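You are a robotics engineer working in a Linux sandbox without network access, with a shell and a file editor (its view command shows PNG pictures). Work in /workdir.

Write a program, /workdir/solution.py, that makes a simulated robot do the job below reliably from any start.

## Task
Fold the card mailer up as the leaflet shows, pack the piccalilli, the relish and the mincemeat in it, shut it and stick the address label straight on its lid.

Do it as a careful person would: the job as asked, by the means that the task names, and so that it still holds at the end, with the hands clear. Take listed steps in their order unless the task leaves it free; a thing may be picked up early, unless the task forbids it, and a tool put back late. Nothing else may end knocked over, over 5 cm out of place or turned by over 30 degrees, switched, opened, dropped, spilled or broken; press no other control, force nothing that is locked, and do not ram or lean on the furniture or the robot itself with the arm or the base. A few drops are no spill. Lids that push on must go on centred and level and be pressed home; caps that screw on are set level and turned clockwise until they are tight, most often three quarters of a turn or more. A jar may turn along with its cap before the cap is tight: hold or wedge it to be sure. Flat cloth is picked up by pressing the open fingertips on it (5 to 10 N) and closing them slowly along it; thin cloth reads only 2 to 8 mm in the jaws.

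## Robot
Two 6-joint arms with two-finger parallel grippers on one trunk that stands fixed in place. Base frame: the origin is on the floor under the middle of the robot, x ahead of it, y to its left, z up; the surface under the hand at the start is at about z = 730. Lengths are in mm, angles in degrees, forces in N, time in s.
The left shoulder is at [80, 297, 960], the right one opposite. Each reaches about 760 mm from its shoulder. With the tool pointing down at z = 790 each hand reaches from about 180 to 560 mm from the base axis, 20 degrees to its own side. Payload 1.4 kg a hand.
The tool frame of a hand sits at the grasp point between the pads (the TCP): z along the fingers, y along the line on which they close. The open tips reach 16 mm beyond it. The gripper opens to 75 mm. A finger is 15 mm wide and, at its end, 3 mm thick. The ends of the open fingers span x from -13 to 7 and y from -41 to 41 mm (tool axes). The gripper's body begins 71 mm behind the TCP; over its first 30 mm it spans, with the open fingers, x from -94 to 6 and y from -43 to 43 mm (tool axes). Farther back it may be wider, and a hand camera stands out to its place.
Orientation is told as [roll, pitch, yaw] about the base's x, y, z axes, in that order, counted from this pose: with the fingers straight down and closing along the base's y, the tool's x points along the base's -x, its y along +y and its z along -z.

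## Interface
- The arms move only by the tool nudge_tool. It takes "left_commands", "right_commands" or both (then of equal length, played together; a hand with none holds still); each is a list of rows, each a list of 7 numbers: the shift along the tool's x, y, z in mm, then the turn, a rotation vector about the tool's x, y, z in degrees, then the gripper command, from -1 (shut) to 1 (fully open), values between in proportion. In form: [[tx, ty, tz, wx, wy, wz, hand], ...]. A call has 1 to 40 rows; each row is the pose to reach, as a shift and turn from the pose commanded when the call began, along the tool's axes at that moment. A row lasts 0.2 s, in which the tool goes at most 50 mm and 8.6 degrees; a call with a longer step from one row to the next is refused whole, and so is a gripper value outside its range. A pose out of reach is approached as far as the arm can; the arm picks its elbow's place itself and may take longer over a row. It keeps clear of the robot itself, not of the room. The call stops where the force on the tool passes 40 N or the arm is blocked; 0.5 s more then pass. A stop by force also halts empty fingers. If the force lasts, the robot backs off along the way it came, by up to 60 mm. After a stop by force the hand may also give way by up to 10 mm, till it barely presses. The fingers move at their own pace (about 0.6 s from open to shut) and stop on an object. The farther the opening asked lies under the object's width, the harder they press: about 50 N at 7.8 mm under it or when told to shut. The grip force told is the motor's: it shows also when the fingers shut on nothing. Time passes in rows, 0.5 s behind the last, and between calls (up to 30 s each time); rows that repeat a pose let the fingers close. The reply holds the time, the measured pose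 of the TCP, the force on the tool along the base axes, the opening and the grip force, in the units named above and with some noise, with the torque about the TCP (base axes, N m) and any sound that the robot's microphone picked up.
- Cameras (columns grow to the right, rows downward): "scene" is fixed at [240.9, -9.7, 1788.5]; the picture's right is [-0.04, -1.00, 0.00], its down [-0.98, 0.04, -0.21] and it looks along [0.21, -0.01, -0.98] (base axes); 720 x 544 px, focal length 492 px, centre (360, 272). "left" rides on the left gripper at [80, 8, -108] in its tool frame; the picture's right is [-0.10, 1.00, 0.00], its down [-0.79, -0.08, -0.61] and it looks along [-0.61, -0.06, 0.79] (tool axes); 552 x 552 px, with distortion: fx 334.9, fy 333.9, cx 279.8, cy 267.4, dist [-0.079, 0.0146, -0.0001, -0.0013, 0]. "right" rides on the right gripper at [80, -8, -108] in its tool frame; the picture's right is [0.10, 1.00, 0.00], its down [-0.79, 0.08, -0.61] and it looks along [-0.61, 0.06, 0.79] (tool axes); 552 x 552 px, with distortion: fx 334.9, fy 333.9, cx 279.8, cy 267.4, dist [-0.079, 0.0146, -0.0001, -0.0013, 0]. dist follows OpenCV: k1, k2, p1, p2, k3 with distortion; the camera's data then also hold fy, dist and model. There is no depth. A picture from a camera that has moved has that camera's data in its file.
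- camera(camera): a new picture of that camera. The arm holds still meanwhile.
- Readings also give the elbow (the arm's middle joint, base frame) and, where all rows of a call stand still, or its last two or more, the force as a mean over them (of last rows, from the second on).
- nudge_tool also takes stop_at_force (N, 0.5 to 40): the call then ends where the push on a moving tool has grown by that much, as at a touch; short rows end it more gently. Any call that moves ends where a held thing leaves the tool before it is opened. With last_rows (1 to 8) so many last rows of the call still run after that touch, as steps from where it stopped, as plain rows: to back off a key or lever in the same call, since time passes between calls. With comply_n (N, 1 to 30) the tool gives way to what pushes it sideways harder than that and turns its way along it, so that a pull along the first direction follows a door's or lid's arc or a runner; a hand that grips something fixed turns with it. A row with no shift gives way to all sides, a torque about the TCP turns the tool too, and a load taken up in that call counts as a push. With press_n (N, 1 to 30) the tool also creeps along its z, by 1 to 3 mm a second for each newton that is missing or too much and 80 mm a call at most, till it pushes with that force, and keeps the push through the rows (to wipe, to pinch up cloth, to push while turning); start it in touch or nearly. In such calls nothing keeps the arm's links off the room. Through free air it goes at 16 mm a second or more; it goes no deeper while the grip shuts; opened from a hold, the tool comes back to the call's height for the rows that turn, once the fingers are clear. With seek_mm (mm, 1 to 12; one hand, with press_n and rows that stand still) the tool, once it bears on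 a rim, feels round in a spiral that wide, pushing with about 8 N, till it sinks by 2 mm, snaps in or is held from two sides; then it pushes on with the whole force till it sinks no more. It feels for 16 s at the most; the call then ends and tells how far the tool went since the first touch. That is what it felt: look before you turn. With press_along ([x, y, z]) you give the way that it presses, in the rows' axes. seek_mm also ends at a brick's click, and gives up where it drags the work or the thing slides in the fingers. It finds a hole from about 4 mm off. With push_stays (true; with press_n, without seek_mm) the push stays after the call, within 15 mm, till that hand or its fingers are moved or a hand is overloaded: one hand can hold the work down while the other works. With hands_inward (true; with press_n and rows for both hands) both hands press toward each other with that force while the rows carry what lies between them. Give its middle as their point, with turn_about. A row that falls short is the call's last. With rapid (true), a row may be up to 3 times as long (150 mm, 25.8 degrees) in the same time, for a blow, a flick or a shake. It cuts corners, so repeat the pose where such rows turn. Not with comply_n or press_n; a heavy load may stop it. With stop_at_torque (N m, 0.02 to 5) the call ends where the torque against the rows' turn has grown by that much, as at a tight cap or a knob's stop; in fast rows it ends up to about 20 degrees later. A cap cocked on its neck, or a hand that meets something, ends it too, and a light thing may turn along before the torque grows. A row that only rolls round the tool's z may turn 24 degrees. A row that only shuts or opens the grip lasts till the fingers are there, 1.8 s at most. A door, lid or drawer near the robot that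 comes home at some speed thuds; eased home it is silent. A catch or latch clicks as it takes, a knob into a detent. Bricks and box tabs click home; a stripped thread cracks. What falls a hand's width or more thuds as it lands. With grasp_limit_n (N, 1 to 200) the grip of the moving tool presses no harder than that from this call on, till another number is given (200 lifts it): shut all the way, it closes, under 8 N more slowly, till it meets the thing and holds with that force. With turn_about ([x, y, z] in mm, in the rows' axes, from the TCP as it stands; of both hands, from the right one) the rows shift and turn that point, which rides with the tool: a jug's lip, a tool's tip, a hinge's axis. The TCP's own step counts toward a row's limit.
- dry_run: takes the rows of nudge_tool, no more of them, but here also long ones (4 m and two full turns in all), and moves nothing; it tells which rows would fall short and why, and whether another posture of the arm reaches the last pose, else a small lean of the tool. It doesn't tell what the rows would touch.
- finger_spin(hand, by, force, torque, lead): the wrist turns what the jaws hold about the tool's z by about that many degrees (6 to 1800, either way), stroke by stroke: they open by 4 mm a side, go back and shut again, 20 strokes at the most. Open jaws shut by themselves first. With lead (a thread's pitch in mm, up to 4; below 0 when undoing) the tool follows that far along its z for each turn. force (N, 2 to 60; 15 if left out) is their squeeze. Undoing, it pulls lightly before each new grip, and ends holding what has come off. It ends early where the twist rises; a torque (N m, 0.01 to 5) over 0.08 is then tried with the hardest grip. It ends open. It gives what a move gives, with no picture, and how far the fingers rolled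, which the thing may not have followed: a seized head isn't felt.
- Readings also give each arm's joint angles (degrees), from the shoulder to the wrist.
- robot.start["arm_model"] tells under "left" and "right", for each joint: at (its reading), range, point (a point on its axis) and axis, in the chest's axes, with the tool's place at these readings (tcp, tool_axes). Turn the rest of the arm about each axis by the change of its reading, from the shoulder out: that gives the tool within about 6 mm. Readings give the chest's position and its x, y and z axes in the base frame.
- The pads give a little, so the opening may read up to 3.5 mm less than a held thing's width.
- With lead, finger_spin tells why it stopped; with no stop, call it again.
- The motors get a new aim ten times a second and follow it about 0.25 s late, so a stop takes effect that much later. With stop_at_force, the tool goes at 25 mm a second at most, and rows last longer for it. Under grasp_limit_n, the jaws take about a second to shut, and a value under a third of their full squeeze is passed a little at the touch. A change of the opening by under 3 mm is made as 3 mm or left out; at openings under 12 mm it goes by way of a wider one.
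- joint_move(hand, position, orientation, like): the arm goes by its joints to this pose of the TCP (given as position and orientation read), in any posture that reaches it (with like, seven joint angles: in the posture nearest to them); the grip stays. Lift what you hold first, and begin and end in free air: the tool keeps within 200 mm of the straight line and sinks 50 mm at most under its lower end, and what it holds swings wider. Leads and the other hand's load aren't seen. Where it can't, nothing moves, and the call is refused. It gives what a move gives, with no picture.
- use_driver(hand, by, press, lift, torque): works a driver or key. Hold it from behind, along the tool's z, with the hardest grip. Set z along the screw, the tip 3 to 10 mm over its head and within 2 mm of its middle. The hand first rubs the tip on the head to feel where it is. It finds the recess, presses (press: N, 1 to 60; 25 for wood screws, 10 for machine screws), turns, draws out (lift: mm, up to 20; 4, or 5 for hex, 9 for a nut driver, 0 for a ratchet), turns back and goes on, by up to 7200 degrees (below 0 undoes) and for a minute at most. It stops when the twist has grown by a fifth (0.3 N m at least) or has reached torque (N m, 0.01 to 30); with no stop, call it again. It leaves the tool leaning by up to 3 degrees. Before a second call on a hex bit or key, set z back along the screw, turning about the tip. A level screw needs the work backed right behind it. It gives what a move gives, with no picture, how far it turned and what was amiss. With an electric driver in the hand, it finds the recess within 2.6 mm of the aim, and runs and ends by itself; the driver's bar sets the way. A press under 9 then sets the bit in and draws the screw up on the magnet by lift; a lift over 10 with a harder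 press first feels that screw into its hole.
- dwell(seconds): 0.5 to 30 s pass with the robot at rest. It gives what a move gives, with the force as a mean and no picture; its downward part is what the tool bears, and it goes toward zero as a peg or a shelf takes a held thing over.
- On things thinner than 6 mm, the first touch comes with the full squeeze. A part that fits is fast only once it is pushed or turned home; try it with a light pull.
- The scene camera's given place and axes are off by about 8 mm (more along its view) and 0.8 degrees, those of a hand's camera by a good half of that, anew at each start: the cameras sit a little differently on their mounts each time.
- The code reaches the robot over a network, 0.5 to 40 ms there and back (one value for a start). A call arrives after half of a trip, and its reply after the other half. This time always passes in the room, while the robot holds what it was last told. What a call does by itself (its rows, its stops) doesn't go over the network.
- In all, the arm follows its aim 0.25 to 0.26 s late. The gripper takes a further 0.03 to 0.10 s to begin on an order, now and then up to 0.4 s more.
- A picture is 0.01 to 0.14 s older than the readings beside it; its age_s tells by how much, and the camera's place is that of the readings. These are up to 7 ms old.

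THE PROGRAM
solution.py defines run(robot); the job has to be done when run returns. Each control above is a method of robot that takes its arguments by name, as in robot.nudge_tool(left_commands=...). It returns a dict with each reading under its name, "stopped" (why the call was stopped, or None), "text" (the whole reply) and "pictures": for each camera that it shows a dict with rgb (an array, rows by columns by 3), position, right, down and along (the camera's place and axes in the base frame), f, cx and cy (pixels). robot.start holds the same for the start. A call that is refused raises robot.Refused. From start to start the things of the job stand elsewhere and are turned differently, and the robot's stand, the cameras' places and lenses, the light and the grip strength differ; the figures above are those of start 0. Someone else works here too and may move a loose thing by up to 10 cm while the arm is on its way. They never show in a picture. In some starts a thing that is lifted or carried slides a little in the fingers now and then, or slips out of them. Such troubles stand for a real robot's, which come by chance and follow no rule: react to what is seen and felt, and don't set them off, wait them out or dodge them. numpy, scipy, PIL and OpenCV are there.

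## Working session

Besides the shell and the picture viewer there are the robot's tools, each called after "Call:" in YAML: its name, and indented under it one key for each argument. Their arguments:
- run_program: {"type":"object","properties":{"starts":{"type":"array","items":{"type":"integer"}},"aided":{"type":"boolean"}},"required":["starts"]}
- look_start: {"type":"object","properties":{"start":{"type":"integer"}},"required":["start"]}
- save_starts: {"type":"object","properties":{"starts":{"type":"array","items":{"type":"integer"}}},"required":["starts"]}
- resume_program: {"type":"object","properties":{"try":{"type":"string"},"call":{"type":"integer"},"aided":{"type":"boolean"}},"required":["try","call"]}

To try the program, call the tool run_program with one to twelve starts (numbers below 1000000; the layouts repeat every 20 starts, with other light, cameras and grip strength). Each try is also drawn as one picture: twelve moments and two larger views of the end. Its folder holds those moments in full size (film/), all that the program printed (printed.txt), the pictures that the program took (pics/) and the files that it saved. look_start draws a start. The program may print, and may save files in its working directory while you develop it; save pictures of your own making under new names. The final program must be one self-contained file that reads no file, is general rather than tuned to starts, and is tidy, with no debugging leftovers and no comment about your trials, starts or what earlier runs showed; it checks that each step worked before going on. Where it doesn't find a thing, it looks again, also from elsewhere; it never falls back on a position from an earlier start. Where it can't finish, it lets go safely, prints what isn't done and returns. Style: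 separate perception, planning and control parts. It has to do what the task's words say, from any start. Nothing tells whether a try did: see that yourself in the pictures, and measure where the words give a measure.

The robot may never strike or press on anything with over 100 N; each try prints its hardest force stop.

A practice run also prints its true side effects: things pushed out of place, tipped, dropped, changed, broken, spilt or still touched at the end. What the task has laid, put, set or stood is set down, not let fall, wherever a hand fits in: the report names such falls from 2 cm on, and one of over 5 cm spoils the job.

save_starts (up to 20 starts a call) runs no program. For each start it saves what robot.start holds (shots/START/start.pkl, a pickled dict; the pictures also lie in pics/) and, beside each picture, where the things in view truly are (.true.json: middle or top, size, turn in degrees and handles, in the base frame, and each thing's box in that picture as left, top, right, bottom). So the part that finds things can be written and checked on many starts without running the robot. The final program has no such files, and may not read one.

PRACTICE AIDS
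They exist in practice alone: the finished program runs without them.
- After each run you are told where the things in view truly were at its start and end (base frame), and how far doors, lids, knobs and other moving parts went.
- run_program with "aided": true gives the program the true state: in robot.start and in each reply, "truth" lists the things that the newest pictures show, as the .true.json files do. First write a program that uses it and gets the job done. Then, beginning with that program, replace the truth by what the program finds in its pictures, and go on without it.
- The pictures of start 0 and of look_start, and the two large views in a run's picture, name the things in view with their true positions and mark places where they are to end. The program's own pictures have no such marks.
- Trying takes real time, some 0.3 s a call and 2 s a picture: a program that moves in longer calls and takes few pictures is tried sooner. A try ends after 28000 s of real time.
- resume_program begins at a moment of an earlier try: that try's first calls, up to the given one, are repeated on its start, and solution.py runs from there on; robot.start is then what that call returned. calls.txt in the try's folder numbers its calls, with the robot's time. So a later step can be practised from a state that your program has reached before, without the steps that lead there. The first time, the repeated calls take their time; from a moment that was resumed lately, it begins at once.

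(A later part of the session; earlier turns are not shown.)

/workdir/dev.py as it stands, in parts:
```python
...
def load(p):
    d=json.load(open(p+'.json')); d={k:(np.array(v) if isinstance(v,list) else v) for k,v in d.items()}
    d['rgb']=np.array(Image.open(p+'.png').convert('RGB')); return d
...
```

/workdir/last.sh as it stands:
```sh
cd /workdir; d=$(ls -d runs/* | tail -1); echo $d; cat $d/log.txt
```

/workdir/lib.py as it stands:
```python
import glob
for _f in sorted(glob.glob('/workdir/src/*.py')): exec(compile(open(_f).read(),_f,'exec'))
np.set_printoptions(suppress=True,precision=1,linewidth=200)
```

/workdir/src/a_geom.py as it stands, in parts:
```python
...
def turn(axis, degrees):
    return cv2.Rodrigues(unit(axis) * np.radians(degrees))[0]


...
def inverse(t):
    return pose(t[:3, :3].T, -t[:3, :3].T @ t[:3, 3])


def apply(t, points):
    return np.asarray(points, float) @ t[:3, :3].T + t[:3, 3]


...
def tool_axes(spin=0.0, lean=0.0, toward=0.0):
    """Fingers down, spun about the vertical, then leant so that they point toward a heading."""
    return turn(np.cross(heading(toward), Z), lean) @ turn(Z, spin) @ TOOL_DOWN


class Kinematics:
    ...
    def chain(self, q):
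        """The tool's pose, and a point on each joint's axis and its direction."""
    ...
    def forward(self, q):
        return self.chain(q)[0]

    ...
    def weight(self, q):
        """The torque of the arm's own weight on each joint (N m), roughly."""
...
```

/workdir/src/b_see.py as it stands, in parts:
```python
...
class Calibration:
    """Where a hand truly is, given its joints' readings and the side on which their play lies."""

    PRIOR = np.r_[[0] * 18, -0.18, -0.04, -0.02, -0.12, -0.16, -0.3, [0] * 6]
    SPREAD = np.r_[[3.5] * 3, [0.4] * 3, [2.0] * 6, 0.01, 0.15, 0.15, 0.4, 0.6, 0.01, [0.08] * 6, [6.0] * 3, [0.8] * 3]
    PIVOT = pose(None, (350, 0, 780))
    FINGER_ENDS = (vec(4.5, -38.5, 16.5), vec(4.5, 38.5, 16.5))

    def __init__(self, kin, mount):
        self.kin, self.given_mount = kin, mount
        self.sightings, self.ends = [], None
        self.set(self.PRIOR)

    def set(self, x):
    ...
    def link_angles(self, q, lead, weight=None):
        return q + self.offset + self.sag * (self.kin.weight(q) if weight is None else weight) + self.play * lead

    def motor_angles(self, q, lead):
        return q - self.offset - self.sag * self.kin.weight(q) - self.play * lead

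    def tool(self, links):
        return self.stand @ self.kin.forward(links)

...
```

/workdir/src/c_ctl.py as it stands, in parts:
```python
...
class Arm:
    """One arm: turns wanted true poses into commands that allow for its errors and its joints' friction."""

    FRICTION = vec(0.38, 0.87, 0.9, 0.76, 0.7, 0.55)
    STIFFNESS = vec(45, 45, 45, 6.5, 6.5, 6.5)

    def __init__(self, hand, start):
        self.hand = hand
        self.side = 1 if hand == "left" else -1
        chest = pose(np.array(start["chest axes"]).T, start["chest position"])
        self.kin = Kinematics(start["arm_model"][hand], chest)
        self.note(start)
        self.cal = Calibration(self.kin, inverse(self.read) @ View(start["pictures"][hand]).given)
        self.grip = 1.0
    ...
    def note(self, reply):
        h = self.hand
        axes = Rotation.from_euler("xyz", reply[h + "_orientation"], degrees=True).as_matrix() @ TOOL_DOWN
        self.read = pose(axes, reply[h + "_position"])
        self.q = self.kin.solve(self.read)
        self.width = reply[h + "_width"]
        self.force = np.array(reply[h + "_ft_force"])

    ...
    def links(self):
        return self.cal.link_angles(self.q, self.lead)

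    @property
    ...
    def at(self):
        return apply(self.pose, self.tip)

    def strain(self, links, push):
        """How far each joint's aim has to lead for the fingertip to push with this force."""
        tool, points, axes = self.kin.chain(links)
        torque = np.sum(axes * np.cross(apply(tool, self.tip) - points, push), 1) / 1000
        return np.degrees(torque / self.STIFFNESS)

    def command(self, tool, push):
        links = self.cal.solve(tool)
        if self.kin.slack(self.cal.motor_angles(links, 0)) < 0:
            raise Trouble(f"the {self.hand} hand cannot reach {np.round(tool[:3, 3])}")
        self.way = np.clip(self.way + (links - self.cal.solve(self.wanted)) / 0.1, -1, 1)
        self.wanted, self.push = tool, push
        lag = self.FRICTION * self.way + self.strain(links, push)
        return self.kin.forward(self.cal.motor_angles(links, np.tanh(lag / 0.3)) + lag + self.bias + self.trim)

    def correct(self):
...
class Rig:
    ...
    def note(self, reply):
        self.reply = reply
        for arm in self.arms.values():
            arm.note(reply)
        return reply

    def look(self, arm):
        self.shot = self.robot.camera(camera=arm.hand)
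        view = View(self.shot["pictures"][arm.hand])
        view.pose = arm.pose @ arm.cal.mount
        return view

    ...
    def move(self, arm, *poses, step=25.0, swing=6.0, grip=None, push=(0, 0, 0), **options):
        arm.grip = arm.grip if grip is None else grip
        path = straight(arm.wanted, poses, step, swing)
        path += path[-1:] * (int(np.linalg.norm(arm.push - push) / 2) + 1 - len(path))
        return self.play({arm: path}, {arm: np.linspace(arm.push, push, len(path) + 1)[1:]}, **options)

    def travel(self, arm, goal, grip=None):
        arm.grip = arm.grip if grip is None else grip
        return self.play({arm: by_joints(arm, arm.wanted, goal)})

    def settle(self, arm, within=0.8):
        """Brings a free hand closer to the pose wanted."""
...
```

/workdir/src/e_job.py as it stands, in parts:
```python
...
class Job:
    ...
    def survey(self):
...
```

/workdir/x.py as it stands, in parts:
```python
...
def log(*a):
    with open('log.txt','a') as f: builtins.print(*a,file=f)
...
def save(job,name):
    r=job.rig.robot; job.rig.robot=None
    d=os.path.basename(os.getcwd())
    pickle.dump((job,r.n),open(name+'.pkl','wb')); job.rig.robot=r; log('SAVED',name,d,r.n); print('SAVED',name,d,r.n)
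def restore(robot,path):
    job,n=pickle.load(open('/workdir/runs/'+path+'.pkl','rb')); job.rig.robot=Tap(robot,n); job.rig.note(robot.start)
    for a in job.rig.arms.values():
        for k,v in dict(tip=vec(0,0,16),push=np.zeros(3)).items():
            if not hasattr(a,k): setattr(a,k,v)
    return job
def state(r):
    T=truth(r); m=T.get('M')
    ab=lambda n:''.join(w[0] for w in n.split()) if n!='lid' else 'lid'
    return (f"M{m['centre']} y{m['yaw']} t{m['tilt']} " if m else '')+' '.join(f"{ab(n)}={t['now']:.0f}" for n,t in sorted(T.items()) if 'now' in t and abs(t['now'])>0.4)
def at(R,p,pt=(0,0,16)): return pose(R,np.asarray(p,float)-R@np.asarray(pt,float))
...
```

Call:
resume_program:
  try: "006_start2"
  call: 62
  aided: true

```text
start 2: the program ran to its end; ended at 267 s after 36 calls; force stops 0; side effects: parcel is still touched; picture: runs/016_start2/film.png
truly, at the start (base frame, mm): card mailer middle [347.0, -30.0, 740.0], turned -90.0 degrees; piccalilli middle [340.0, 287.0, 758.0], turned 177.0 degrees; card mailer inside top [351.0, -30.0, 742.0], turned -90.0 degrees; relish middle [282.0, 208.0, 758.0], turned -91.0 degrees; mincemeat middle [600.0, 274.0, 758.0], turned -96.0 degrees; address label middle [461.0, -365.0, 814.0], turned -90.0 degrees; card mailer left inner wall middle [348.0, 147.0, 740.0], turned to -0.0 degrees (shut 90.0, open 0.0); card mailer right outer wall middle [346.0, -147.0, 740.0], turned to 0.0 degrees (shut 90.0, open 0.0); card mailer right front ear middle [270.0, -139.0, 740.0], turned to -0.0 degrees (shut 90.0, open 0.0); card mailer front wall middle [269.0, -29.0, 740.0], turned to 0.0 degrees (shut 90.0, open 0.0); card mailer right wall top middle [346.0, -177.0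, 740.0], turned to -0.0 degrees (shut 90.0, open 0.0); card mailer left wall top middle [348.0, 118.0, 740.0], turned to -0.0 degrees (shut 90.0, open 0.0); card mailer right inner wall middle [346.0, -206.0, 740.0], turned to -0.0 degrees (shut 90.0, open 0.0); card mailer right back ear middle [423.0, -140.0, 740.0], turned to 0.0 degrees (shut 90.0, open 0.0); card mailer left outer wall middle [347.0, 88.0, 740.0], turned to 0.0 degrees (shut 90.0, open 0.0); card mailer back wall middle [425.0, -30.0, 740.0], turned to -0.0 degrees (shut 90.0, open 0.0)
truly, at the end (base frame, mm): card mailer middle [347.0, -31.0, 740.0], turned -90.0 degrees; piccalilli middle [341.0, 287.0, 758.0], turned 177.0 degrees; card mailer inside top [351.0, -31.0, 742.0], turned -90.0 degrees; relish middle [282.0, 208.0, 758.0], turned -91.0 degrees; mincemeat middle [601.0, 274.0, 758.0], turned -96.0 degrees; address label middle [461.0, -365.0, 814.0], turned -90.0 degrees; parcel project board middle [414.0, -30.0, 734.0], turned -90.0 degrees; card mailer back wall middle [425.0, -31.0, 740.0], turned to 0.0 degrees (shut 90.0, open 0.0); card mailer front wall middle [270.0, -30.0, 740.0], turned to -0.0 degrees (shut 90.0, open 0.0); card mailer left back ear middle [425.0, 79.0, 740.0], turned to 0.0 degrees (shut 90.0, open 0.0); card mailer left outer wall middle [348.0, 87.0, 740.0], turned to 0.0 degrees (shut 90.0, open 0.0); card mailer right front ear middle [270.0, -140.0, 740.0], turned to -0.0 degrees (shut 90.0, open 0.0); card mailer left wall top middle [348.0, 117.0, 740.0], turned to -0.0 degrees (shut 90.0, open 0.0); card mailer lid middle [502.0, -31.0, 740.0], turned to -0.0 degrees (shut 90.0, open 0.0); card mailer left front ear middle [271.0, 80.0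, 740.0], turned to 0.0 degrees (shut 90.0, open 0.0); card mailer left lid wing middle [503.0, 67.0, 740.0], turned to 0.0 degrees (shut 90.0, open 0.0)
truly, parts that move: card mailer left inner wall turns from 90 (shut) to 0 (open) degrees: -0 at the start, -0 to -0 on the way, -0 at the end; card mailer right outer wall turns from 90 (shut) to 0 (open) degrees: 0 at the start, 0 to 0 on the way, 0 at the end; card mailer right front ear turns from 90 (shut) to 0 (open) degrees: -0 at the start, -0 to -0 on the way, -0 at the end; card mailer front wall turns from 90 (shut) to 0 (open) degrees: 0 at the start, 0 to 0 on the way, -0 at the end; card mailer right wall top turns from 90 (shut) to 0 (open) degrees: -0 at the start, -0 to -0 on the way, -0 at the end; card mailer left wall top turns from 90 (shut) to 0 (open) degrees: -0 at the start, -0 to -0 on the way, -0 at the end; card mailer right inner wall turns from 90 (shut) to 0 (open) degrees: -0 at the start, -0 to -0 on the way, -0 at the end; card mailer right back ear turns from 90 (shut) to 0 (open) degrees: 0 at the start, 0 to 0 on the way, 0 at the end
SAVED a 016_start2 98
```

```bash
cd /workdir && sh last.sh
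```

```text
runs/016_start2
 l tip [30.4 38.2  4.9] want [35. 40.  6.] F [-0.3 -0.4  2.3] M[347.0, -30.0, 740.0] y-90.0 t0 
 l tip [34.8 39.1  2.2] want [35. 40. -0.] F [0.8 1.  2.8] M[347.0, -30.0, 740.0] y-90.0 t0 
 l tip [27.8 43.3 -5.9] want [35. 40. -1.] F [-1.   3.3 26.1] M[347.0, -30.0, 740.0] y-90.0 t0 
[3.2 0.  0.3]
 r tip [-113.8  -38.1    5.5] want [-111.  -35.    6.] F [ 1.2 -0.4  3.9] M[347.0, -30.0, 740.0] y-90.0 t0 
 r tip [-110.9  -34.9    5.7] want [-111.  -35.    6.] F [-0.1  0.5 -4.4] M[347.0, -30.0, 740.0] y-90.0 t0 
 r tip [-109.7  -34.7   -1.9] want [-109.   -35.    -2.5] F [-3.1 -1.6  3.2] M[347.0, -30.0, 740.0] y-90.0 t0 
 r tip [-102.8  -33.8   -1.8] want [-104.   -35.    -2.5] F [-4.7 -2.5  2.3] M[347.0, -30.0, 740.0] y-90.0 t0 
 r tip [-100.8  -33.7   -1.1] want [-104.   -35.    -2.5] F [-8.6 -1.6  1.7] M[347.0, -30.0, 740.0] y-90.0 t0 
 r tip [-99.9 -33.1  -0.1] want [-104.   -35.    -1.5] F [-3.1  0.1 -5.7] M[347.0, -30.0, 740.0] y-90.0 t0 
 r tip [-77.4 -24.1  10. ] want [-104.   -35.    -0.5] F [-1.1  1.1 -4. ] M[347.0, -30.0, 740.0] y-90.0 t0 
 r tip [-76.5 -22.5  12.5] want [-104.  -35.    1.] F [-1.1 -0.7 -3.8] M[347.0, -30.0, 740.0] y-90.0 t0 
 r tip [-74.9 -20.5  14.8] want [-104.  -35.    3.] F [-1.2  0.8 -4.3] M[347.0, -30.0, 740.0] y-90.0 t0 
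 r tip [-73.6 -19.9  20.4] want [-104.  -35.    8.] F [-2.2  0.5 -5.7] M[347.0, -30.0, 740.0] y-90.0 t0 
M[347.0, -30.0, 740.0] y-90.0 t0 
 r tip [-78.7 -27.3  22. ] want [-100.8  -35.    15.5] F [-1.1  1.1 -4.2] M[347.0, -30.0, 740.0] y-90.0 t0 
 r tip [-77.  -31.8  27.3] want [-97.  -35.   23.7] F [-1.3  0.2 -4.3] M[347.0, -30.0, 740.0] y-90.0 t0 
 r tip [-73.1 -35.   34.2] want [-88.6 -35.   34.6] F [-0.4  1.2 -4.6] M[347.0, -30.0, 740.0] y-90.0 t0 
 r tip [-68.9 -34.8  37.6] want [-78.5 -35.   36. ] F [-4.7 -3.8  1.6] M[347.0, -30.0, 740.0] y-90.0 t0 
 r tip [-70.9 -33.8  34.8] want [-72.5 -35.   33.9] F [-5.5 -2.2  0.7] M[347.0, -30.0, 740.0] y-90.0 t0 
top 60
 r tip [-109.3  -36.1   29.5] want [-107.8  -35.    30. ] F [ 4.   3.1 -2.2] M[347.0, -30.0, 740.0] y-90.0 t0 
M[347.0, -30.0, 740.0] y-90.0 t0 
 r tip [-50.4 -34.4  40.5] want [-51.5 -35.   39.5] F [-4.7 -2.5  1. ] M[347.0, -30.0, 740.0] y-90.0 t0 
top 90
 r tip [-108.6  -37.    28.2] want [-107.8  -35.    30. ] F [ 4.   3.3 -1.9] M[347.0, -30.0, 740.0] y-90.0 t0 
M[347.0, -30.0, 740.0] y-90.0 t0 
 r tip [-36.3 -34.   37.7] want [-37.1 -35.   37. ] F [-5.5 -3.3  1.1] M[347.0, -30.0, 740.0] y-90.0 t0 
top 110
 r tip [-107.7  -37.2   27.9] want [-107.8  -35.    30. ] F [ 4.7  3.5 -2.2] M[347.0, -30.0, 740.0] y-90.0 t0 
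M[347.0, -30.0, 740.0] y-90.0 t0 
 r tip [-23.4 -34.7  31.3] want [-24.5 -35.   29.7] F [-5.8 -3.1  1.7] M[347.0, -30.0, 740.0] y-90.0 t0 
top 130
 r tip [-108.8  -37.7   28.5] want [-107.8  -35.    30. ] F [ 4.3  3.4 -2.6] M[347.0, -30.0, 740.0] y-90.0 t0 
M[347.0, -31.0, 740.0] y-90.0 t0 
SAVED a 016_start2 98
```

```bash
cd /workdir && cat > t.py <<'E'
from x import *
np.set_printoptions(precision=2)
job,n=pickle.load(open('runs/006_start2/survey.pkl','rb'))
S=pickle.load(open('runs/016_start2/samples.pkl','rb'))
A=[];T=[]
for h,q,t,F,M in S:
    kin=job.rig.arms[h].kin; tool,P,ax=kin.chain(q)
    tau=-(np.sum(ax*np.cross(tool[:3,3]-P,F),1)/1000+ax@M)
    A.append(t-q);T.append(tau)
A=np.array(A);T=np.array(T)
for j in range(6):
    c=np.polyfit(A[:,j],T[:,j],1); print(j,np.degrees(c[0]).round(1),c[1].round(2),np.std(T[:,j]-np.polyval(c,A[:,j])).round(3),A[:,j].min().round(1),A[:,j].max().round(1))
for i in range(0,14): print(S[i][0],A[i],T[i],S[i][3],S[i][4])
E
python t.py
```

```text
0 62.0 -0.01 0.257 -1.1 0.6
1 60.7 -0.21 1.064 -1.5 7.0
2 86.6 0.29 0.594 -1.8 3.4
3 4.1 -0.25 0.817 -3.7 7.1
4 7.6 0.12 0.238 -1.0 4.0
5 11.5 -0.05 0.108 -1.7 0.8
left [ 0.1   1.01  0.57 -0.74 -0.56 -0.51] [ 0.18  1.11  0.96  0.29  0.01 -0.08] [ 0.7 -0.3  2.7] [0.08 0.06 0.07]
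left [ 0.06  0.93  0.2  -0.55 -0.01  0.31] [-0.21  0.84  0.48  0.08  0.14 -0.06] [-0.3 -0.4  2.3] [0.09 0.06 0.01]
left [-0.31  0.99 -0.71  0.6   0.52  0.43] [-0.61 -0.42 -2.03 -1.18  0.38 -0.06] [-5.5  3.2  1.7] [-0.09 -0.05 -0.07]
left [ 0.33  1.04  0.64  0.63 -0.85  0.37] [ 0.22  1.61  1.06  0.39 -0.01  0.04] [0.4 0.3 3.7] [ 0.04 -0.1   0.01]
left [ 0.26  1.23  0.76 -1.14 -0.75  0.45] [ 0.6   1.07  0.64  0.15 -0.18  0.  ] [0.8 1.  2.8] [0.12 0.03 0.04]
left [ 0.12  7.05  3.45  7.14  4.04 -0.64] [ 0.76 10.04  5.24  1.4   0.77 -0.15] [-1.   3.3 26.1] [-0.01 -0.04  0.  ]
right [ 0.35 -0.15  0.01 -1.1  -0.68 -0.49] [ 0.46  0.15  1.43  0.95 -0.27  0.1 ] [ 3.9  3.1 -1.3] [-0.1   0.05 -0.06]
right [ 0.31  1.2   0.08 -0.92  0.1   0.62] [ 0.32  1.01  0.82  0.2  -0.2   0.08] [ 1.2 -0.4  3.9] [-0.11  0.06  0.03]
right [-0.12  1.04 -1.23 -0.65  0.12  0.53] [-0.57 -0.49 -1.96 -1.18  0.31 -0.17] [-4.5 -3.1  2.2] [-0.08  0.05  0.03]
right [ 0.33 -1.21 -1.25  0.96  0.01  0.44] [ 0.44 -0.82 -0.35  0.01 -0.26  0.13] [ 1.8 -0.4 -3.7] [ 0.06 -0.04  0.07]
right [-0.42 -1.28 -1.27  1.14  0.02  0.48] [-0.11 -1.13 -0.72 -0.17  0.05 -0.02] [-0.1  0.5 -4.4] [ 0.02 -0.02  0.  ]
right [-0.6   0.95 -0.44 -1.16 -0.91 -0.68] [-0.43  0.19 -0.86 -0.62  0.21 -0.15] [-3.1 -1.6  3.2] [-0.09  0.01 -0.04]
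right [-0.42  0.89 -1.08  0.96 -0.83 -0.33] [-0.61 -0.31 -1.71 -0.98  0.29 -0.23] [-4.7 -2.5  2.3] [-0.03 -0.06 -0.07]
right [-1.14  0.31 -1.76 -3.66  2.92 -1.65] [-1.74 -0.84 -2.61 -1.45  1.01 -0.43] [-8.6 -1.6  1.7] [ 0.01  0.05 -0.05]
```

```bash
cd /workdir && cat > t.py <<'E'
from x import *
np.set_printoptions(precision=3)
job,n=pickle.load(open('runs/006_start2/survey.pkl','rb'))
for a in job.rig.arms.values(): print(a.cal.sag,a.cal.play,a.cal.offset, a.kin.weight(a.q))
try:
    c=pickle.load(open('cal_all.pkl','rb')); print(type(c),len(c))
except Exception as e: print(e)
Bi=inverse(job.box)
for run in ('016',):
  S=pickle.load(open(f'runs/{run}_start2/samples.pkl','rb'))
  for h,q,t,F,M in S[3:6]:
    a=job.rig.arms[h]; lag=t-q-a.bias
    ext=np.radians(lag-np.clip(lag,-a.FRICTION,a.FRICTION))*vec(80,80,80,10,10,10)
    l=a.cal.link_angles(q,np.tanh(lag/.3))
    print(ext,apply(Bi@a.cal.tool(l),(7,0,16)))
    tool,P,ax=a.kin.chain(l); J=np.cross(ax,apply(tool,(7,0,16))-P)*np.pi/180
  print(J*-ext[:,None])
E
python t.py
```

```text
[0.    0.058 0.075 0.511 0.664 0.   ] [-0.248 -0.076 -0.025 -0.046 -0.065 -0.057] [-0.331  0.479  0.25  -0.612 -0.76   1.003] [ 0.     5.419  4.593  0.412  0.    -0.   ]
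[-0.     0.062  0.07   0.42   0.938  0.   ] [-0.219 -0.087 -0.071 -0.084 -0.071 -0.074] [-0.975  0.173  0.774 -1.003 -2.909  1.221] [ 0.     5.372  4.608  0.421  0.001 -0.   ]
<class 'dict'> 4
[ 0.     0.309  0.     0.    -0.026  0.   ] [34.873 40.197  6.309]
[ 0.     0.573  0.107 -0.057 -0.008  0.   ] [34.817 39.104  2.184]
[ 0.     8.698  3.863  1.122  0.584 -0.015] [27.779 43.294 -5.93 ]
[[  0.      0.      0.   ]
 [ 28.399 -20.316  60.674]
 [ 23.91  -17.105  15.814]
 [  3.873  -2.771   1.406]
 [ -1.241  -1.298   0.48 ]
 [ -0.011  -0.008   0.003]]
```

```bash
cd /workdir && python - <<'E'
s=open('src/c_ctl.py').read()
s=s.replace('''    STIFFNESS = vec(45, 45, 45, 6.5, 6.5, 6.5)
''','''    STIFFNESS = np.radians([80, 80, 80, 10, 10, 10])
''')
s=s.replace('''        return self.cal.link_angles(self.q, self.lead)
''','''        effort = self.STIFFNESS * (self.lag - np.clip(self.lag, -self.FRICTION, self.FRICTION))
        return self.cal.link_angles(self.q, self.lead) - self.cal.GIVE * effort
''')
s=s.replace('''    def strain(self, links, push):
        """How far each joint's aim has to lead for the fingertip to push with this force."""
        tool, points, axes = self.kin.chain(links)
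        torque = np.sum(axes * np.cross(apply(tool, self.tip) - points, push), 1) / 1000
        return np.degrees(torque / self.STIFFNESS)
''','''    def effort(self, links, push):
        """The joints' torques with which the fingertip exerts this force."""
        tool, points, axes = self.kin.chain(links)
        return np.sum(axes * np.cross(apply(tool, self.tip) - points, push), 1) / 1000
''')
s=s.replace('''        lag = self.FRICTION * self.way + self.strain(links, push)
        return self.kin.forward(self.cal.motor_angles(links, np.tanh(lag / 0.3)) + lag + self.bias + self.trim)
''','''        effort = self.effort(links, push)
        lag = self.FRICTION * self.way + effort / self.STIFFNESS
        motors = self.cal.motor_angles(links, np.tanh(lag / 0.3)) + self.cal.GIVE * effort
        return self.kin.forward(motors + lag + self.bias + self.trim)
''')
open('src/c_ctl.py','w').write(s)
s=open('src/b_see.py').read()
s=s.replace('''    PRIOR = np.r_[[0] * 18, -0.18, -0.04, -0.02, -0.12, -0.16, -0.3, [0] * 6]
    SPREAD = np.r_[[3.5] * 3, [0.4] * 3, [2.0] * 6, 0.01, 0.15, 0.15, 0.4, 0.6, 0.01, [0.08] * 6, [6.0] * 3, [0.8] * 3]
''','''    GIVE = vec(0.065, 0.065, 0.065, 0.52, 0.52, 0.52)
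    PRIOR = np.r_[[0] * 12, GIVE, -0.18, -0.06, -0.04, -0.08, -0.1, -0.15, [0] * 6]
    SPREAD = np.r_[[3.5] * 3, [0.4] * 3, [2.0] * 6, 0.5 * GIVE, [0.08] * 6, [6.0] * 3, [0.8] * 3]
''')
open('src/b_see.py','w').write(s)
E
cat > solution.py <<'E'
import sys; sys.path.insert(0,'/workdir')
from x import *
def run(robot):
    job=restore(robot,'006_start2/survey'); rig=job.rig; R_=job.right; L_=job.left
    B=job.box; Bi=inverse(B)
    def rep(a,s=''): log(s,a.hand[0],'tip',apply(Bi,a.at),'want',apply(Bi@a.wanted,a.tip),'F',a.force,state(rig.reply))
    def go(a,R,*ps,**k): rig.move(a,*[at(R,apply(B,p),a.tip) for p in ps],**k); rep(a)
    RL=tool_axes(-50,35,-70); L_.tip=vec(7,0,16)
    rig.travel(L_,at(RL,apply(B,(35,40,70)),L_.tip),grip=-1)
    go(L_,RL,(35,40,6)); rig.settle(L_); go(L_,RL,(35,40,0),step=2); go(L_,RL,(35,40,-1),push=(0,0,-12))
    R=turn(Y,-5)@tool_axes(90,25,90); R_.tip=vec(7,-3.2,16)
    rig.travel(R_,at(R,apply(B,(-111,-35,70)),R_.tip),grip=-1)
    go(R_,R,(-111,-35,6)); rig.settle(R_); R_.trim*=0; rep(R_)
    go(R_,R,(-109,-35,-3),step=2)
    go(R_,R,(-109,-35,-3.5),step=2,push=(0,0,-1))
    go(R_,R,(-104,-35,-3.5),step=2,push=(2,0,-1))
    for z in (-3,-2,-1,1,3,8): go(R_,R,(-104,-35,z),step=1,push=(2,0,0))
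    rig.look(R_); log(state(rig.shot))
    def arc(a,r=52.5): return (-51.5-r*np.cos(np.radians(a)),-35,-3+r*np.sin(np.radians(a)))
    def rad(a,f): return f*vec(np.cos(np.radians(a)),0,-np.sin(np.radians(a)))
    for a in (20,30,45): go(R_,R,arc(a),step=3,push=rad(a,2))
    go(R_,R,arc(55,47),step=3,push=(1,0,-1))
    if 'fw' not in state(rig.reply): return
    for top in (60,90,110,130):
        go(R_,R,*[arc(a,42) for a in range(55,top+1,5)],step=4)
        log('top',top)
        go(R_,R,*[arc(a,42) for a in range(top,44,-5)],arc(30,65),step=6)
        rig.note(rig.robot.dwell(seconds=8)); log(state(rig.reply))
    save(job,'a')
E
```

```text
(no output)
```

Call:
resume_program:
  try: "006_start2"
  call: 62
  aided: true

```text
start 2: the program ran to its end; ended at 269 s after 38 calls; force stops 0; side effects: parcel is still touched; picture: runs/017_start2/film.png
truly, at the start (base frame, mm): card mailer middle [347.0, -30.0, 740.0], turned -90.0 degrees; piccalilli middle [340.0, 287.0, 758.0], turned 177.0 degrees; card mailer inside top [351.0, -30.0, 742.0], turned -90.0 degrees; relish middle [282.0, 208.0, 758.0], turned -91.0 degrees; mincemeat middle [600.0, 274.0, 758.0], turned -96.0 degrees; address label middle [461.0, -365.0, 814.0], turned -90.0 degrees; card mailer left inner wall middle [348.0, 147.0, 740.0], turned to -0.0 degrees (shut 90.0, open 0.0); card mailer right outer wall middle [346.0, -147.0, 740.0], turned to 0.0 degrees (shut 90.0, open 0.0); card mailer right front ear middle [270.0, -139.0, 740.0], turned to -0.0 degrees (shut 90.0, open 0.0); card mailer front wall middle [269.0, -29.0, 740.0], turned to 0.0 degrees (shut 90.0, open 0.0); card mailer right wall top middle [346.0, -177.0, 740.0], turned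 to -0.0 degrees (shut 90.0, open 0.0); card mailer left wall top middle [348.0, 118.0, 740.0], turned to -0.0 degrees (shut 90.0, open 0.0); card mailer right inner wall middle [346.0, -206.0, 740.0], turned to -0.0 degrees (shut 90.0, open 0.0); card mailer right back ear middle [423.0, -140.0, 740.0], turned to 0.0 degrees (shut 90.0, open 0.0); card mailer left outer wall middle [347.0, 88.0, 740.0], turned to 0.0 degrees (shut 90.0, open 0.0); card mailer back wall middle [425.0, -30.0, 740.0], turned to -0.0 degrees (shut 90.0, open 0.0)
truly, at the end (base frame, mm): card mailer middle [347.0, -30.0, 740.0], turned -90.0 degrees; piccalilli middle [340.0, 287.0, 758.0], turned 177.0 degrees; card mailer inside top [351.0, -30.0, 742.0], turned -90.0 degrees; relish middle [282.0, 208.0, 758.0], turned -91.0 degrees; mincemeat middle [600.0, 274.0, 758.0], turned -96.0 degrees; address label middle [461.0, -365.0, 814.0], turned -90.0 degrees; parcel project board middle [414.0, -30.0, 734.0], turned -90.0 degrees; card mailer back wall middle [425.0, -30.0, 740.0], turned to 0.0 degrees (shut 90.0, open 0.0); card mailer front wall middle [269.0, -30.0, 741.0], turned to 1.3 degrees (shut 90.0, open 0.0); card mailer left back ear middle [424.0, 79.0, 740.0], turned to 0.0 degrees (shut 90.0, open 0.0); card mailer left outer wall middle [348.0, 88.0, 740.0], turned to 0.0 degrees (shut 90.0, open 0.0); card mailer right front ear middle [270.0, -139.0, 741.0], turned to -0.0 degrees (shut 90.0, open 0.0); card mailer left wall top middle [348.0, 117.0, 740.0], turned to -0.0 degrees (shut 90.0, open 0.0); card mailer lid middle [502.0, -31.0, 740.0], turned to -0.0 degrees (shut 90.0, open 0.0); card mailer left front ear middle [271.0, 80.0, 741.0], turned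 to -0.0 degrees (shut 90.0, open 0.0); card mailer left lid wing middle [503.0, 68.0, 740.0], turned to 0.0 degrees (shut 90.0, open 0.0)
truly, parts that move: card mailer left inner wall turns from 90 (shut) to 0 (open) degrees: -0 at the start, -0 to -0 on the way, -0 at the end; card mailer right outer wall turns from 90 (shut) to 0 (open) degrees: 0 at the start, 0 to 0 on the way, 0 at the end; card mailer right front ear turns from 90 (shut) to 0 (open) degrees: -0 at the start, -0 to -0 on the way, -0 at the end; card mailer front wall turns from 90 (shut) to 0 (open) degrees: 0 at the start, 0 to 1.3 on the way, 1.3 at the end; card mailer right wall top turns from 90 (shut) to 0 (open) degrees: -0 at the start, -0 to -0 on the way, -0 at the end; card mailer left wall top turns from 90 (shut) to 0 (open) degrees: -0 at the start, -0 to -0 on the way, -0 at the end; card mailer right inner wall turns from 90 (shut) to 0 (open) degrees: -0 at the start, -0 to -0 on the way, -0 at the end; card mailer right back ear turns from 90 (shut) to 0 (open) degrees: 0 at the start, 0 to 0 on the way, 0 at the end
SAVED a 017_start2 100
```

```bash
cd /workdir && sh last.sh
```

```text
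runs/017_start2
 l tip [30.  38.2  5. ] want [35. 40.  6.] F [-0.5 -0.4  2.3] M[347.0, -30.0, 740.0] y-90.0 t0 
 l tip [33.9 39.8  1.2] want [35. 40. -0.] F [0.  1.7 3.7] M[347.0, -30.0, 740.0] y-90.0 t0 
 l tip [34.8 38.   1.1] want [35. 40. -1.] F [-0.5  1.  16.9] M[347.0, -30.0, 740.0] y-90.0 t0 
 r tip [-114.2  -37.4    6.7] want [-111.  -35.    6.] F [ 1.8 -0.9  3.9] M[347.0, -30.0, 740.0] y-90.0 t0 
 r tip [-109.2  -33.7    8.6] want [-111.  -35.    6.] F [-1.6  0.  -4.3] M[347.0, -30.0, 740.0] y-90.0 t0 
 r tip [-105.1  -30.4   -0.8] want [-109.  -35.   -3.] F [-1.5  0.6  4.2] M[347.0, -30.0, 740.0] y-90.0 t0 
 r tip [-106.8  -31.8   -2.3] want [-109.   -35.    -3.5] F [-0.2 -0.9  4. ] M[347.0, -30.0, 740.0] y-90.0 t0 
 r tip [-103.   -33.    -2.5] want [-104.   -35.    -3.5] F [-5.2 -2.8  3.9] M[347.0, -30.0, 740.0] y-90.0 t0 
 r tip [-103.1  -33.5   -2.9] want [-104.  -35.   -3.] F [-4.5 -1.  -1.6] M[347.0, -30.0, 740.0] y-90.0 t0 
 r tip [-102.9  -33.7   -3. ] want [-104.  -35.   -2.] F [-2.8  0.2 -6. ] M[347.0, -30.0, 740.0] y-90.0 t0 
 r tip [-102.8  -33.5   -2. ] want [-104.  -35.   -1.] F [-2.9  0.4 -6.3] M[347.0, -30.0, 740.0] y-90.0 t0 fw=1
 r tip [-95.1 -30.7   4.9] want [-104.  -35.    1.] F [ 0.3  2.3 -3.4] M[347.0, -30.0, 740.0] y-90.0 t0 fw=1
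 r tip [-94.  -29.3   7.1] want [-104.  -35.    3.] F [-0.6  0.8 -4.5] M[347.0, -30.0, 740.0] y-90.0 t0 fw=1
 r tip [-91.3 -26.   12.4] want [-104.  -35.    8.] F [-1.6  0.6 -4.3] M[347.0, -30.0, 740.0] y-90.0 t0 fw=1
M[347.0, -30.0, 740.0] y-90.0 t0 fw=1
 r tip [-88.8 -27.6  18.3] want [-100.8  -35.    15. ] F [-0.5  0.9 -4.6] M[347.0, -30.0, 740.0] y-90.0 t0 fw=1
 r tip [-86.8 -31.   24.7] want [-97.  -35.   23.2] F [-1.   0.6 -4.1] M[347.0, -30.0, 740.0] y-90.0 t0 fw=1
 r tip [-80.8 -35.1  33.6] want [-88.6 -35.   34.1] F [-1.4  0.4 -4.7] M[347.0, -30.0, 740.0] y-90.0 t0 fw=1
 r tip [-71.2 -34.7  36.9] want [-78.5 -35.   35.5] F [-5.6 -3.3  0.4] M[347.0, -30.0, 740.0] y-90.0 t0 fw=1
 r tip [-71.9 -32.9  34.4] want [-72.5 -35.   33.4] F [-3.6 -2.2  0.5] M[347.0, -30.0, 740.0] y-90.0 t0 fw=1
top 60
 r tip [-108.6  -37.    28.3] want [-107.8  -35.    29.5] F [ 4.6  3.3 -2.1] M[347.0, -30.0, 740.0] y-90.0 t0 fw=1
M[347.0, -30.0, 740.0] y-90.0 t0 fw=1
 r tip [-51.1 -33.8  40.8] want [-51.5 -35.   39. ] F [-4.4 -3.1  0.9] M[347.0, -30.0, 740.0] y-90.0 t0 fw=1
top 90
 r tip [-107.9  -37.6   27.7] want [-107.8  -35.    29.5] F [ 4.8  4.4 -2.3] M[347.0, -30.0, 740.0] y-90.0 t0 fw=1
M[347.0, -30.0, 740.0] y-90.0 t0 fw=1
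 r tip [-36.2 -34.3  38.2] want [-37.1 -35.   36.5] F [-5.3 -3.8  0.2] M[347.0, -30.0, 740.0] y-90.0 t0 fw=1
top 110
 r tip [-110.1  -37.    27.9] want [-107.8  -35.    29.5] F [ 3.5  3.7 -2. ] M[347.0, -30.0, 740.0] y-90.0 t0 fw=1
M[347.0, -30.0, 740.0] y-90.0 t0 fw=1
 r tip [-23.  -34.7  30.3] want [-24.5 -35.   29.2] F [-5.1 -2.   2. ] M[347.0, -30.0, 740.0] y-90.0 t0 fw=1
top 130
 r tip [-109.9  -36.    27.7] want [-107.8  -35.    29.5] F [ 4.6  2.8 -1.7] M[347.0, -30.0, 740.0] y-90.0 t0 fw=1
M[347.0, -30.0, 740.0] y-90.0 t0 fw=1
SAVED a 017_start2 100
```

```bash
cd /workdir && sed -i "s/{t\['now'\]:.0f}/{t['now']:.1f}/" x.py && cat > solution.py <<'E'
import sys; sys.path.insert(0,'/workdir')
from x import *
def run(robot):
    job=restore(robot,'006_start2/survey'); rig=job.rig; R_=job.right; L_=job.left
    B=job.box; Bi=inverse(B)
    def rep(a,s=''): log(s,rig.reply['time'],a.hand[0],'tip',apply(Bi,a.at),'want',apply(Bi@a.wanted,a.tip),'F',a.force,state(rig.reply)[24:])
    def go(a,R,*ps,**k): rig.move(a,*[at(R,apply(B,p),a.tip) for p in ps],**k); rep(a)
    RL=tool_axes(-50,35,-70); L_.tip=vec(7,0,16)
    rig.travel(L_,at(RL,apply(B,(35,40,70)),L_.tip),grip=-1)
    rig.move(L_,at(RL,apply(B,(35,40,6)),L_.tip)); go(L_,RL,(35,40,0),step=2); go(L_,RL,(35,40,-1),push=(0,0,-12))
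    for name,R,pt,g,f in (('corner',turn(Y,-5)@tool_axes(90,25,90),(7,-3.2,16),-1,2.5),('flat closed',tool_axes(90,5,0),(0,-3.2,16),-1,2.5),('flat open',tool_axes(90,3,0),(0,37.5,16),1,2.5),('flat closed 4.5',tool_axes(90,5,0),(0,-3.2,16),-1,4.5)):
        log('==',name); R_.tip=vec(*pt)
        rig.travel(R_,at(R,apply(B,(-111,-35,50)),R_.tip),grip=g)
        rig.move(R_,at(R,apply(B,(-111,-35,8)),R_.tip))
        go(R_,R,(-111,-35,-3.5),step=2,push=(0,0,-1))
        go(R_,R,(-104,-35,-3.5),step=2,push=(f,0,-1))
        go(R_,R,(-104,-35,-3),step=2,push=(f,0,0))
        go(R_,R,(-103,-35,6),step=10,push=(f,0,0),rest=0)
        for i in range(4): rig.note(rig.robot.dwell(seconds=0.5 if i<2 else 2)); rep(R_)
        rig.move(R_,at(R,apply(B,(-125,-35,30)),R_.tip)); rep(R_)
E
```

```text
(no output)
```

Call:
resume_program:
  try: "006_start2"
  call: 62
  aided: true

```text
start 2: the program ran to its end; ended at 238 s after 48 calls; force stops 0; side effects: parcel is still touched; picture: runs/018_start2/film.png
truly, at the start (base frame, mm): card mailer middle [347.0, -30.0, 740.0], turned -90.0 degrees; piccalilli middle [340.0, 287.0, 758.0], turned 177.0 degrees; card mailer inside top [351.0, -30.0, 742.0], turned -90.0 degrees; relish middle [282.0, 208.0, 758.0], turned -91.0 degrees; mincemeat middle [600.0, 274.0, 758.0], turned -96.0 degrees; address label middle [461.0, -365.0, 814.0], turned -90.0 degrees; card mailer left inner wall middle [348.0, 147.0, 740.0], turned to -0.0 degrees (shut 90.0, open 0.0); card mailer right outer wall middle [346.0, -147.0, 740.0], turned to 0.0 degrees (shut 90.0, open 0.0); card mailer right front ear middle [270.0, -139.0, 740.0], turned to -0.0 degrees (shut 90.0, open 0.0); card mailer front wall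 middle [269.0, -29.0, 740.0], turned to 0.0 degrees (shut 90.0, open 0.0); card mailer right wall top middle [346.0, -177.0, 740.0], turned to -0.0 degrees (shut 90.0, open 0.0); card mailer left wall top middle [348.0, 118.0, 740.0], turned to -0.0 degrees (shut 90.0, open 0.0); card mailer right inner wall middle [346.0, -206.0, 740.0], turned to -0.0 degrees (shut 90.0, open 0.0); card mailer right back ear middle [423.0, -140.0, 740.0], turned to 0.0 degrees (shut 90.0, open 0.0); card mailer left outer wall middle [347.0, 88.0, 740.0], turned to 0.0 degrees (shut 90.0, open 0.0); card mailer back wall middle [425.0, -30.0, 740.0], turned to -0.0 degrees (shut 90.0, open 0.0)
truly, at the end (base frame, mm): card mailer middle [347.0, -30.0, 740.0], turned -90.0 degrees; piccalilli middle [340.0, 287.0, 758.0], turned 177.0 degrees; card mailer inside top [351.0, -30.0, 742.0], turned -90.0 degrees; relish middle [282.0, 208.0, 758.0], turned -91.0 degrees; mincemeat middle [600.0, 274.0, 758.0], turned -96.0 degrees; address label middle [461.0, -365.0, 814.0], turned -90.0 degrees; parcel project board middle [414.0, -30.0, 734.0], turned -90.0 degrees; card mailer back wall middle [425.0, -30.0, 740.0], turned to 0.0 degrees (shut 90.0, open 0.0); card mailer front wall middle [269.0, -29.0, 740.0], turned to -0.0 degrees (shut 90.0, open 0.0); card mailer left back ear middle [424.0, 80.0, 740.0], turned to 0.0 degrees (shut 90.0, open 0.0); card mailer left outer wall middle [348.0, 88.0, 740.0], turned to 0.0 degrees (shut 90.0, open 0.0); card mailer right front ear middle [270.0, -139.0, 740.0], turned to -0.0 degrees (shut 90.0, open 0.0); card mailer left wall top middle [348.0, 118.0, 740.0], turned to -0.0 degrees (shut 90.0, open 0.0); card mailer left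 front ear middle [271.0, 80.0, 740.0], turned to 0.0 degrees (shut 90.0, open 0.0); card mailer lid middle [502.0, -31.0, 740.0], turned to -0.0 degrees (shut 90.0, open 0.0); card mailer left lid wing middle [503.0, 68.0, 740.0], turned to 0.0 degrees (shut 90.0, open 0.0)
truly, parts that move: card mailer left inner wall turns from 90 (shut) to 0 (open) degrees: -0 at the start, -0 to -0 on the way, -0 at the end; card mailer right outer wall turns from 90 (shut) to 0 (open) degrees: 0 at the start, 0 to 0 on the way, 0 at the end; card mailer right front ear turns from 90 (shut) to 0 (open) degrees: -0 at the start, -0 to -0 on the way, -0 at the end; card mailer front wall turns from 90 (shut) to 0 (open) degrees: 0 at the start, 0 to 0.8 on the way, -0 at the end; card mailer right wall top turns from 90 (shut) to 0 (open) degrees: -0 at the start, -0 to -0 on the way, -0 at the end; card mailer left wall top turns from 90 (shut) to 0 (open) degrees: -0 at the start, -0 to -0 on the way, -0 at the end; card mailer right inner wall turns from 90 (shut) to 0 (open) degrees: -0 at the start, -0 to -0 on the way, -0 at the end; card mailer right back ear turns from 90 (shut) to 0 (open) degrees: 0 at the start, 0 to 0 on the way, 0 at the end
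```

```bash
cd /workdir && sh last.sh
```

```text
runs/018_start2
 165.0 l tip [30.8 37.9  0.1] want [35. 40. -0.] F [-0.9  0.8  2.9] -90.0 t0 
 167.4 l tip [32.3 36.3  1. ] want [35. 40. -1.] F [-1.9  1.1 17. ] -90.0 t0 
== corner
   call 67 nudge_tool right hand out of reach, approached as far as the arm can: row 25 (row 25: the arm would meet the robot's body; short by 4.0 mm and 1.0 degrees)
 176.4 r tip [-118.6  -34.8   -2.5] want [-111.   -35.    -3.5] F [-0.7 -3.9 14.9] -90.0 t0 
 178.2 r tip [-118.1  -37.7   -3.6] want [-104.   -35.    -3.5] F [-9.4 -7.1 13.9] -90.0 t0 
 179.3 r tip [-118.1  -38.2   -4.1] want [-104.  -35.   -3.] F [-8.7 -2.5  6.7] -90.0 t0 
 180.1 r tip [-98.4 -27.6   4.2] want [-103.  -35.    6.] F [-0.3  0.9 -3.3] -90.0 t0 
 181.1 r tip [-94.2 -24.9   7.2] want [-103.  -35.    6.] F [-0.2  0.2 -3.5] -90.0 t0 
 182.1 r tip [-94.2 -24.9   7.2] want [-103.  -35.    6.] F [-0.8  0.  -2.7] -90.0 t0 
 184.6 r tip [-94.2 -24.9   7.2] want [-103.  -35.    6.] F [ 0.   0.4 -3.8] -90.0 t0 
 187.2 r tip [-94.2 -24.9   7.2] want [-103.  -35.    6.] F [-0.3  1.  -3.4] -90.0 t0 
 188.5 r tip [-131.3  -32.3   23.6] want [-125.  -35.   30.] F [ 3.3  3.7 -3.3] -90.0 t0 
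== flat closed
 194.7 r tip [-119.8  -33.7   -2.7] want [-111.   -35.    -3.5] F [-0.8 -2.   8.8] -90.0 t0 
 196.5 r tip [-115.2  -35.3   -2.9] want [-104.   -35.    -3.5] F [-7.  -2.1  5.8] -90.0 t0 
 197.6 r tip [-103.6  -31.6   -2.3] want [-104.  -35.   -3.] F [-2.3 -0.3  0.7] -90.0 t0 
 198.4 r tip [-103.   -31.4   -0.3] want [-103.  -35.    6.] F [-1.   1.4 -3.6] -90.0 t0 fw=0.8
 199.4 r tip [-96.6 -29.7   4.8] want [-103.  -35.    6.] F [-0.7  0.2 -2.4] -90.0 t0 fw=0.8
 200.4 r tip [-96.6 -29.7   4.8] want [-103.  -35.    6.] F [-0.6 -0.5 -3.2] -90.0 t0 fw=0.8
 202.9 r tip [-96.6 -29.7   4.8] want [-103.  -35.    6.] F [-0.7  0.  -2. ] -90.0 t0 fw=0.8
 205.5 r tip [-96.6 -29.7   4.8] want [-103.  -35.    6.] F [-1.1  0.2 -2.7] -90.0 t0 fw=0.8
   call 88 nudge_tool right hand out of reach, approached as far as the arm can: row 2 (row 2: the arm would meet the robot's body; short by 13.0 mm and 1.0 degrees)
 206.4 r tip [-116.8  -33.    19.3] want [-116.8  -33.    19.3] F [ 4.   3.8 -2.6] -90.0 t0 fw=0.8
== flat open
   call 89 nudge_tool right hand out of reach, approached as far as the arm can: row 3 (row 3: the arm would meet the other arm; short by 22.0 mm and 2.0 degrees)
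   call 90 nudge_tool right hand out of reach, approached as far as the arm can: row 1 (row 1: the arm would meet the other arm; short by 26.0 mm and 2.0 degrees)
   call 91 nudge_tool right hand out of reach, approached as far as the arm can: row 1 (row 1: the arm would meet the other arm; short by 9.0 mm and 1.0 degrees)
 209.1 r tip [-132.7  -38.6   36.9] want [-132.7  -38.6   36.9] F [-1.  -0.7 -2.3] -90.0 t0 fw=0.8
   call 92 nudge_tool right hand out of reach, approached as far as the arm can: row 1 (row 1: the arm would meet the other arm; short by 10.0 mm and 1.0 degrees)
 209.8 r tip [-132.7  -38.6   36.9] want [-132.7  -38.6   36.9] F [-1.3 -1.5 -1.9] -90.0 t0 fw=0.8
   call 93 nudge_tool right hand out of reach, approached as far as the arm can: row 1 (row 1: the arm would meet the other arm; short by 11.0 mm and 1.0 degrees)
 210.6 r tip [-132.7  -38.6   36.9] want [-132.7  -38.6   36.9] F [-2.3 -0.9 -1.8] -90.0 t0 fw=0.8
   call 94 nudge_tool right hand out of reach, approached as far as the arm can: row 1 (row 1: the arm would meet the other arm; short by 20.0 mm and 2.0 degrees)
 211.4 r tip [-132.7  -38.6   36.9] want [-132.7  -38.6   36.9] F [-1.6 -1.4 -1.7] -90.0 t0 fw=0.8
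 212.4 r tip [-132.7  -38.6   36.9] want [-132.7  -38.6   36.9] F [-2.4 -1.7 -1.8] -90.0 t0 fw=0.8
 213.4 r tip [-132.7  -38.6   36.9] want [-132.7  -38.6   36.9] F [-1.8 -1.  -1.6] -90.0 t0 fw=0.8
 215.9 r tip [-132.7  -38.6   36.9] want [-132.7  -38.6   36.9] F [-1.6 -1.2 -1.7] -90.0 t0 fw=0.8
 218.4 r tip [-132.7  -38.6   36.9] want [-132.7  -38.6   36.9] F [-1.9 -1.6 -1.5] -90.0 t0 fw=0.8
   call 99 nudge_tool right hand out of reach, approached as far as the arm can: row 1 (row 1: the arm would meet the other arm; short by 20.0 mm and 2.0 degrees)
 219.2 r tip [-132.7  -38.6   36.9] want [-132.7  -38.6   36.9] F [-0.7 -1.3 -2.4] -90.0 t0 fw=0.8
== flat closed 4.5
 224.0 r tip [-109.8  -31.1    1.4] want [-111.   -35.    -3.5] F [ 0.7 -0.1  2.8] -90.0 t0 fw=0.8
   call 103 nudge_tool right hand out of reach, approached as far as the arm can: row 4 (row 4: the arm would meet the other arm; short by 11.0 mm and 2.0 degrees)
 225.4 r tip [-88.2 -25.1   5.6] want [-88.2 -25.1   5.6] F [-2.7 -4.4  2.9] -90.0 t0 fw=0.8
 228.4 r tip [-81.7 -26.    0.9] want [-104.  -35.   -3.] F [-2.4  0.9  4.1] -90.0 t0 
   call 105 nudge_tool right hand out of reach, approached as far as the arm can: row 1 (row 1: the arm would meet the other arm; short by 18.0 mm and 2.0 degrees)
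 229.2 r tip [-78.5 -26.7   1.3] want [-78.5 -26.7   1.3] F [-1.5  0.6 -1.1] -90.0 t0 
 230.2 r tip [-78.3 -26.8   1.3] want [-78.5 -26.7   1.3] F [-1.2  0.5 -0.5] -90.0 t0 
 231.2 r tip [-78.3 -26.8   1.3] want [-78.5 -26.7   1.3] F [-0.6 -0.2 -0.7] -90.0 t0 
 233.7 r tip [-78.3 -26.8   1.3] want [-78.5 -26.7   1.3] F [-1.2  0.4 -1. ] -90.0 t0 
 236.3 r tip [-78.3 -26.8   1.3] want [-78.5 -26.7   1.3] F [-1.3  0.6 -1. ] -90.0 t0 
 237.8 r tip [-117.7  -35.7   31.2] want [-125.  -35.   30.] F [ 3.9  4.  -1.8] -90.0 t0 
```

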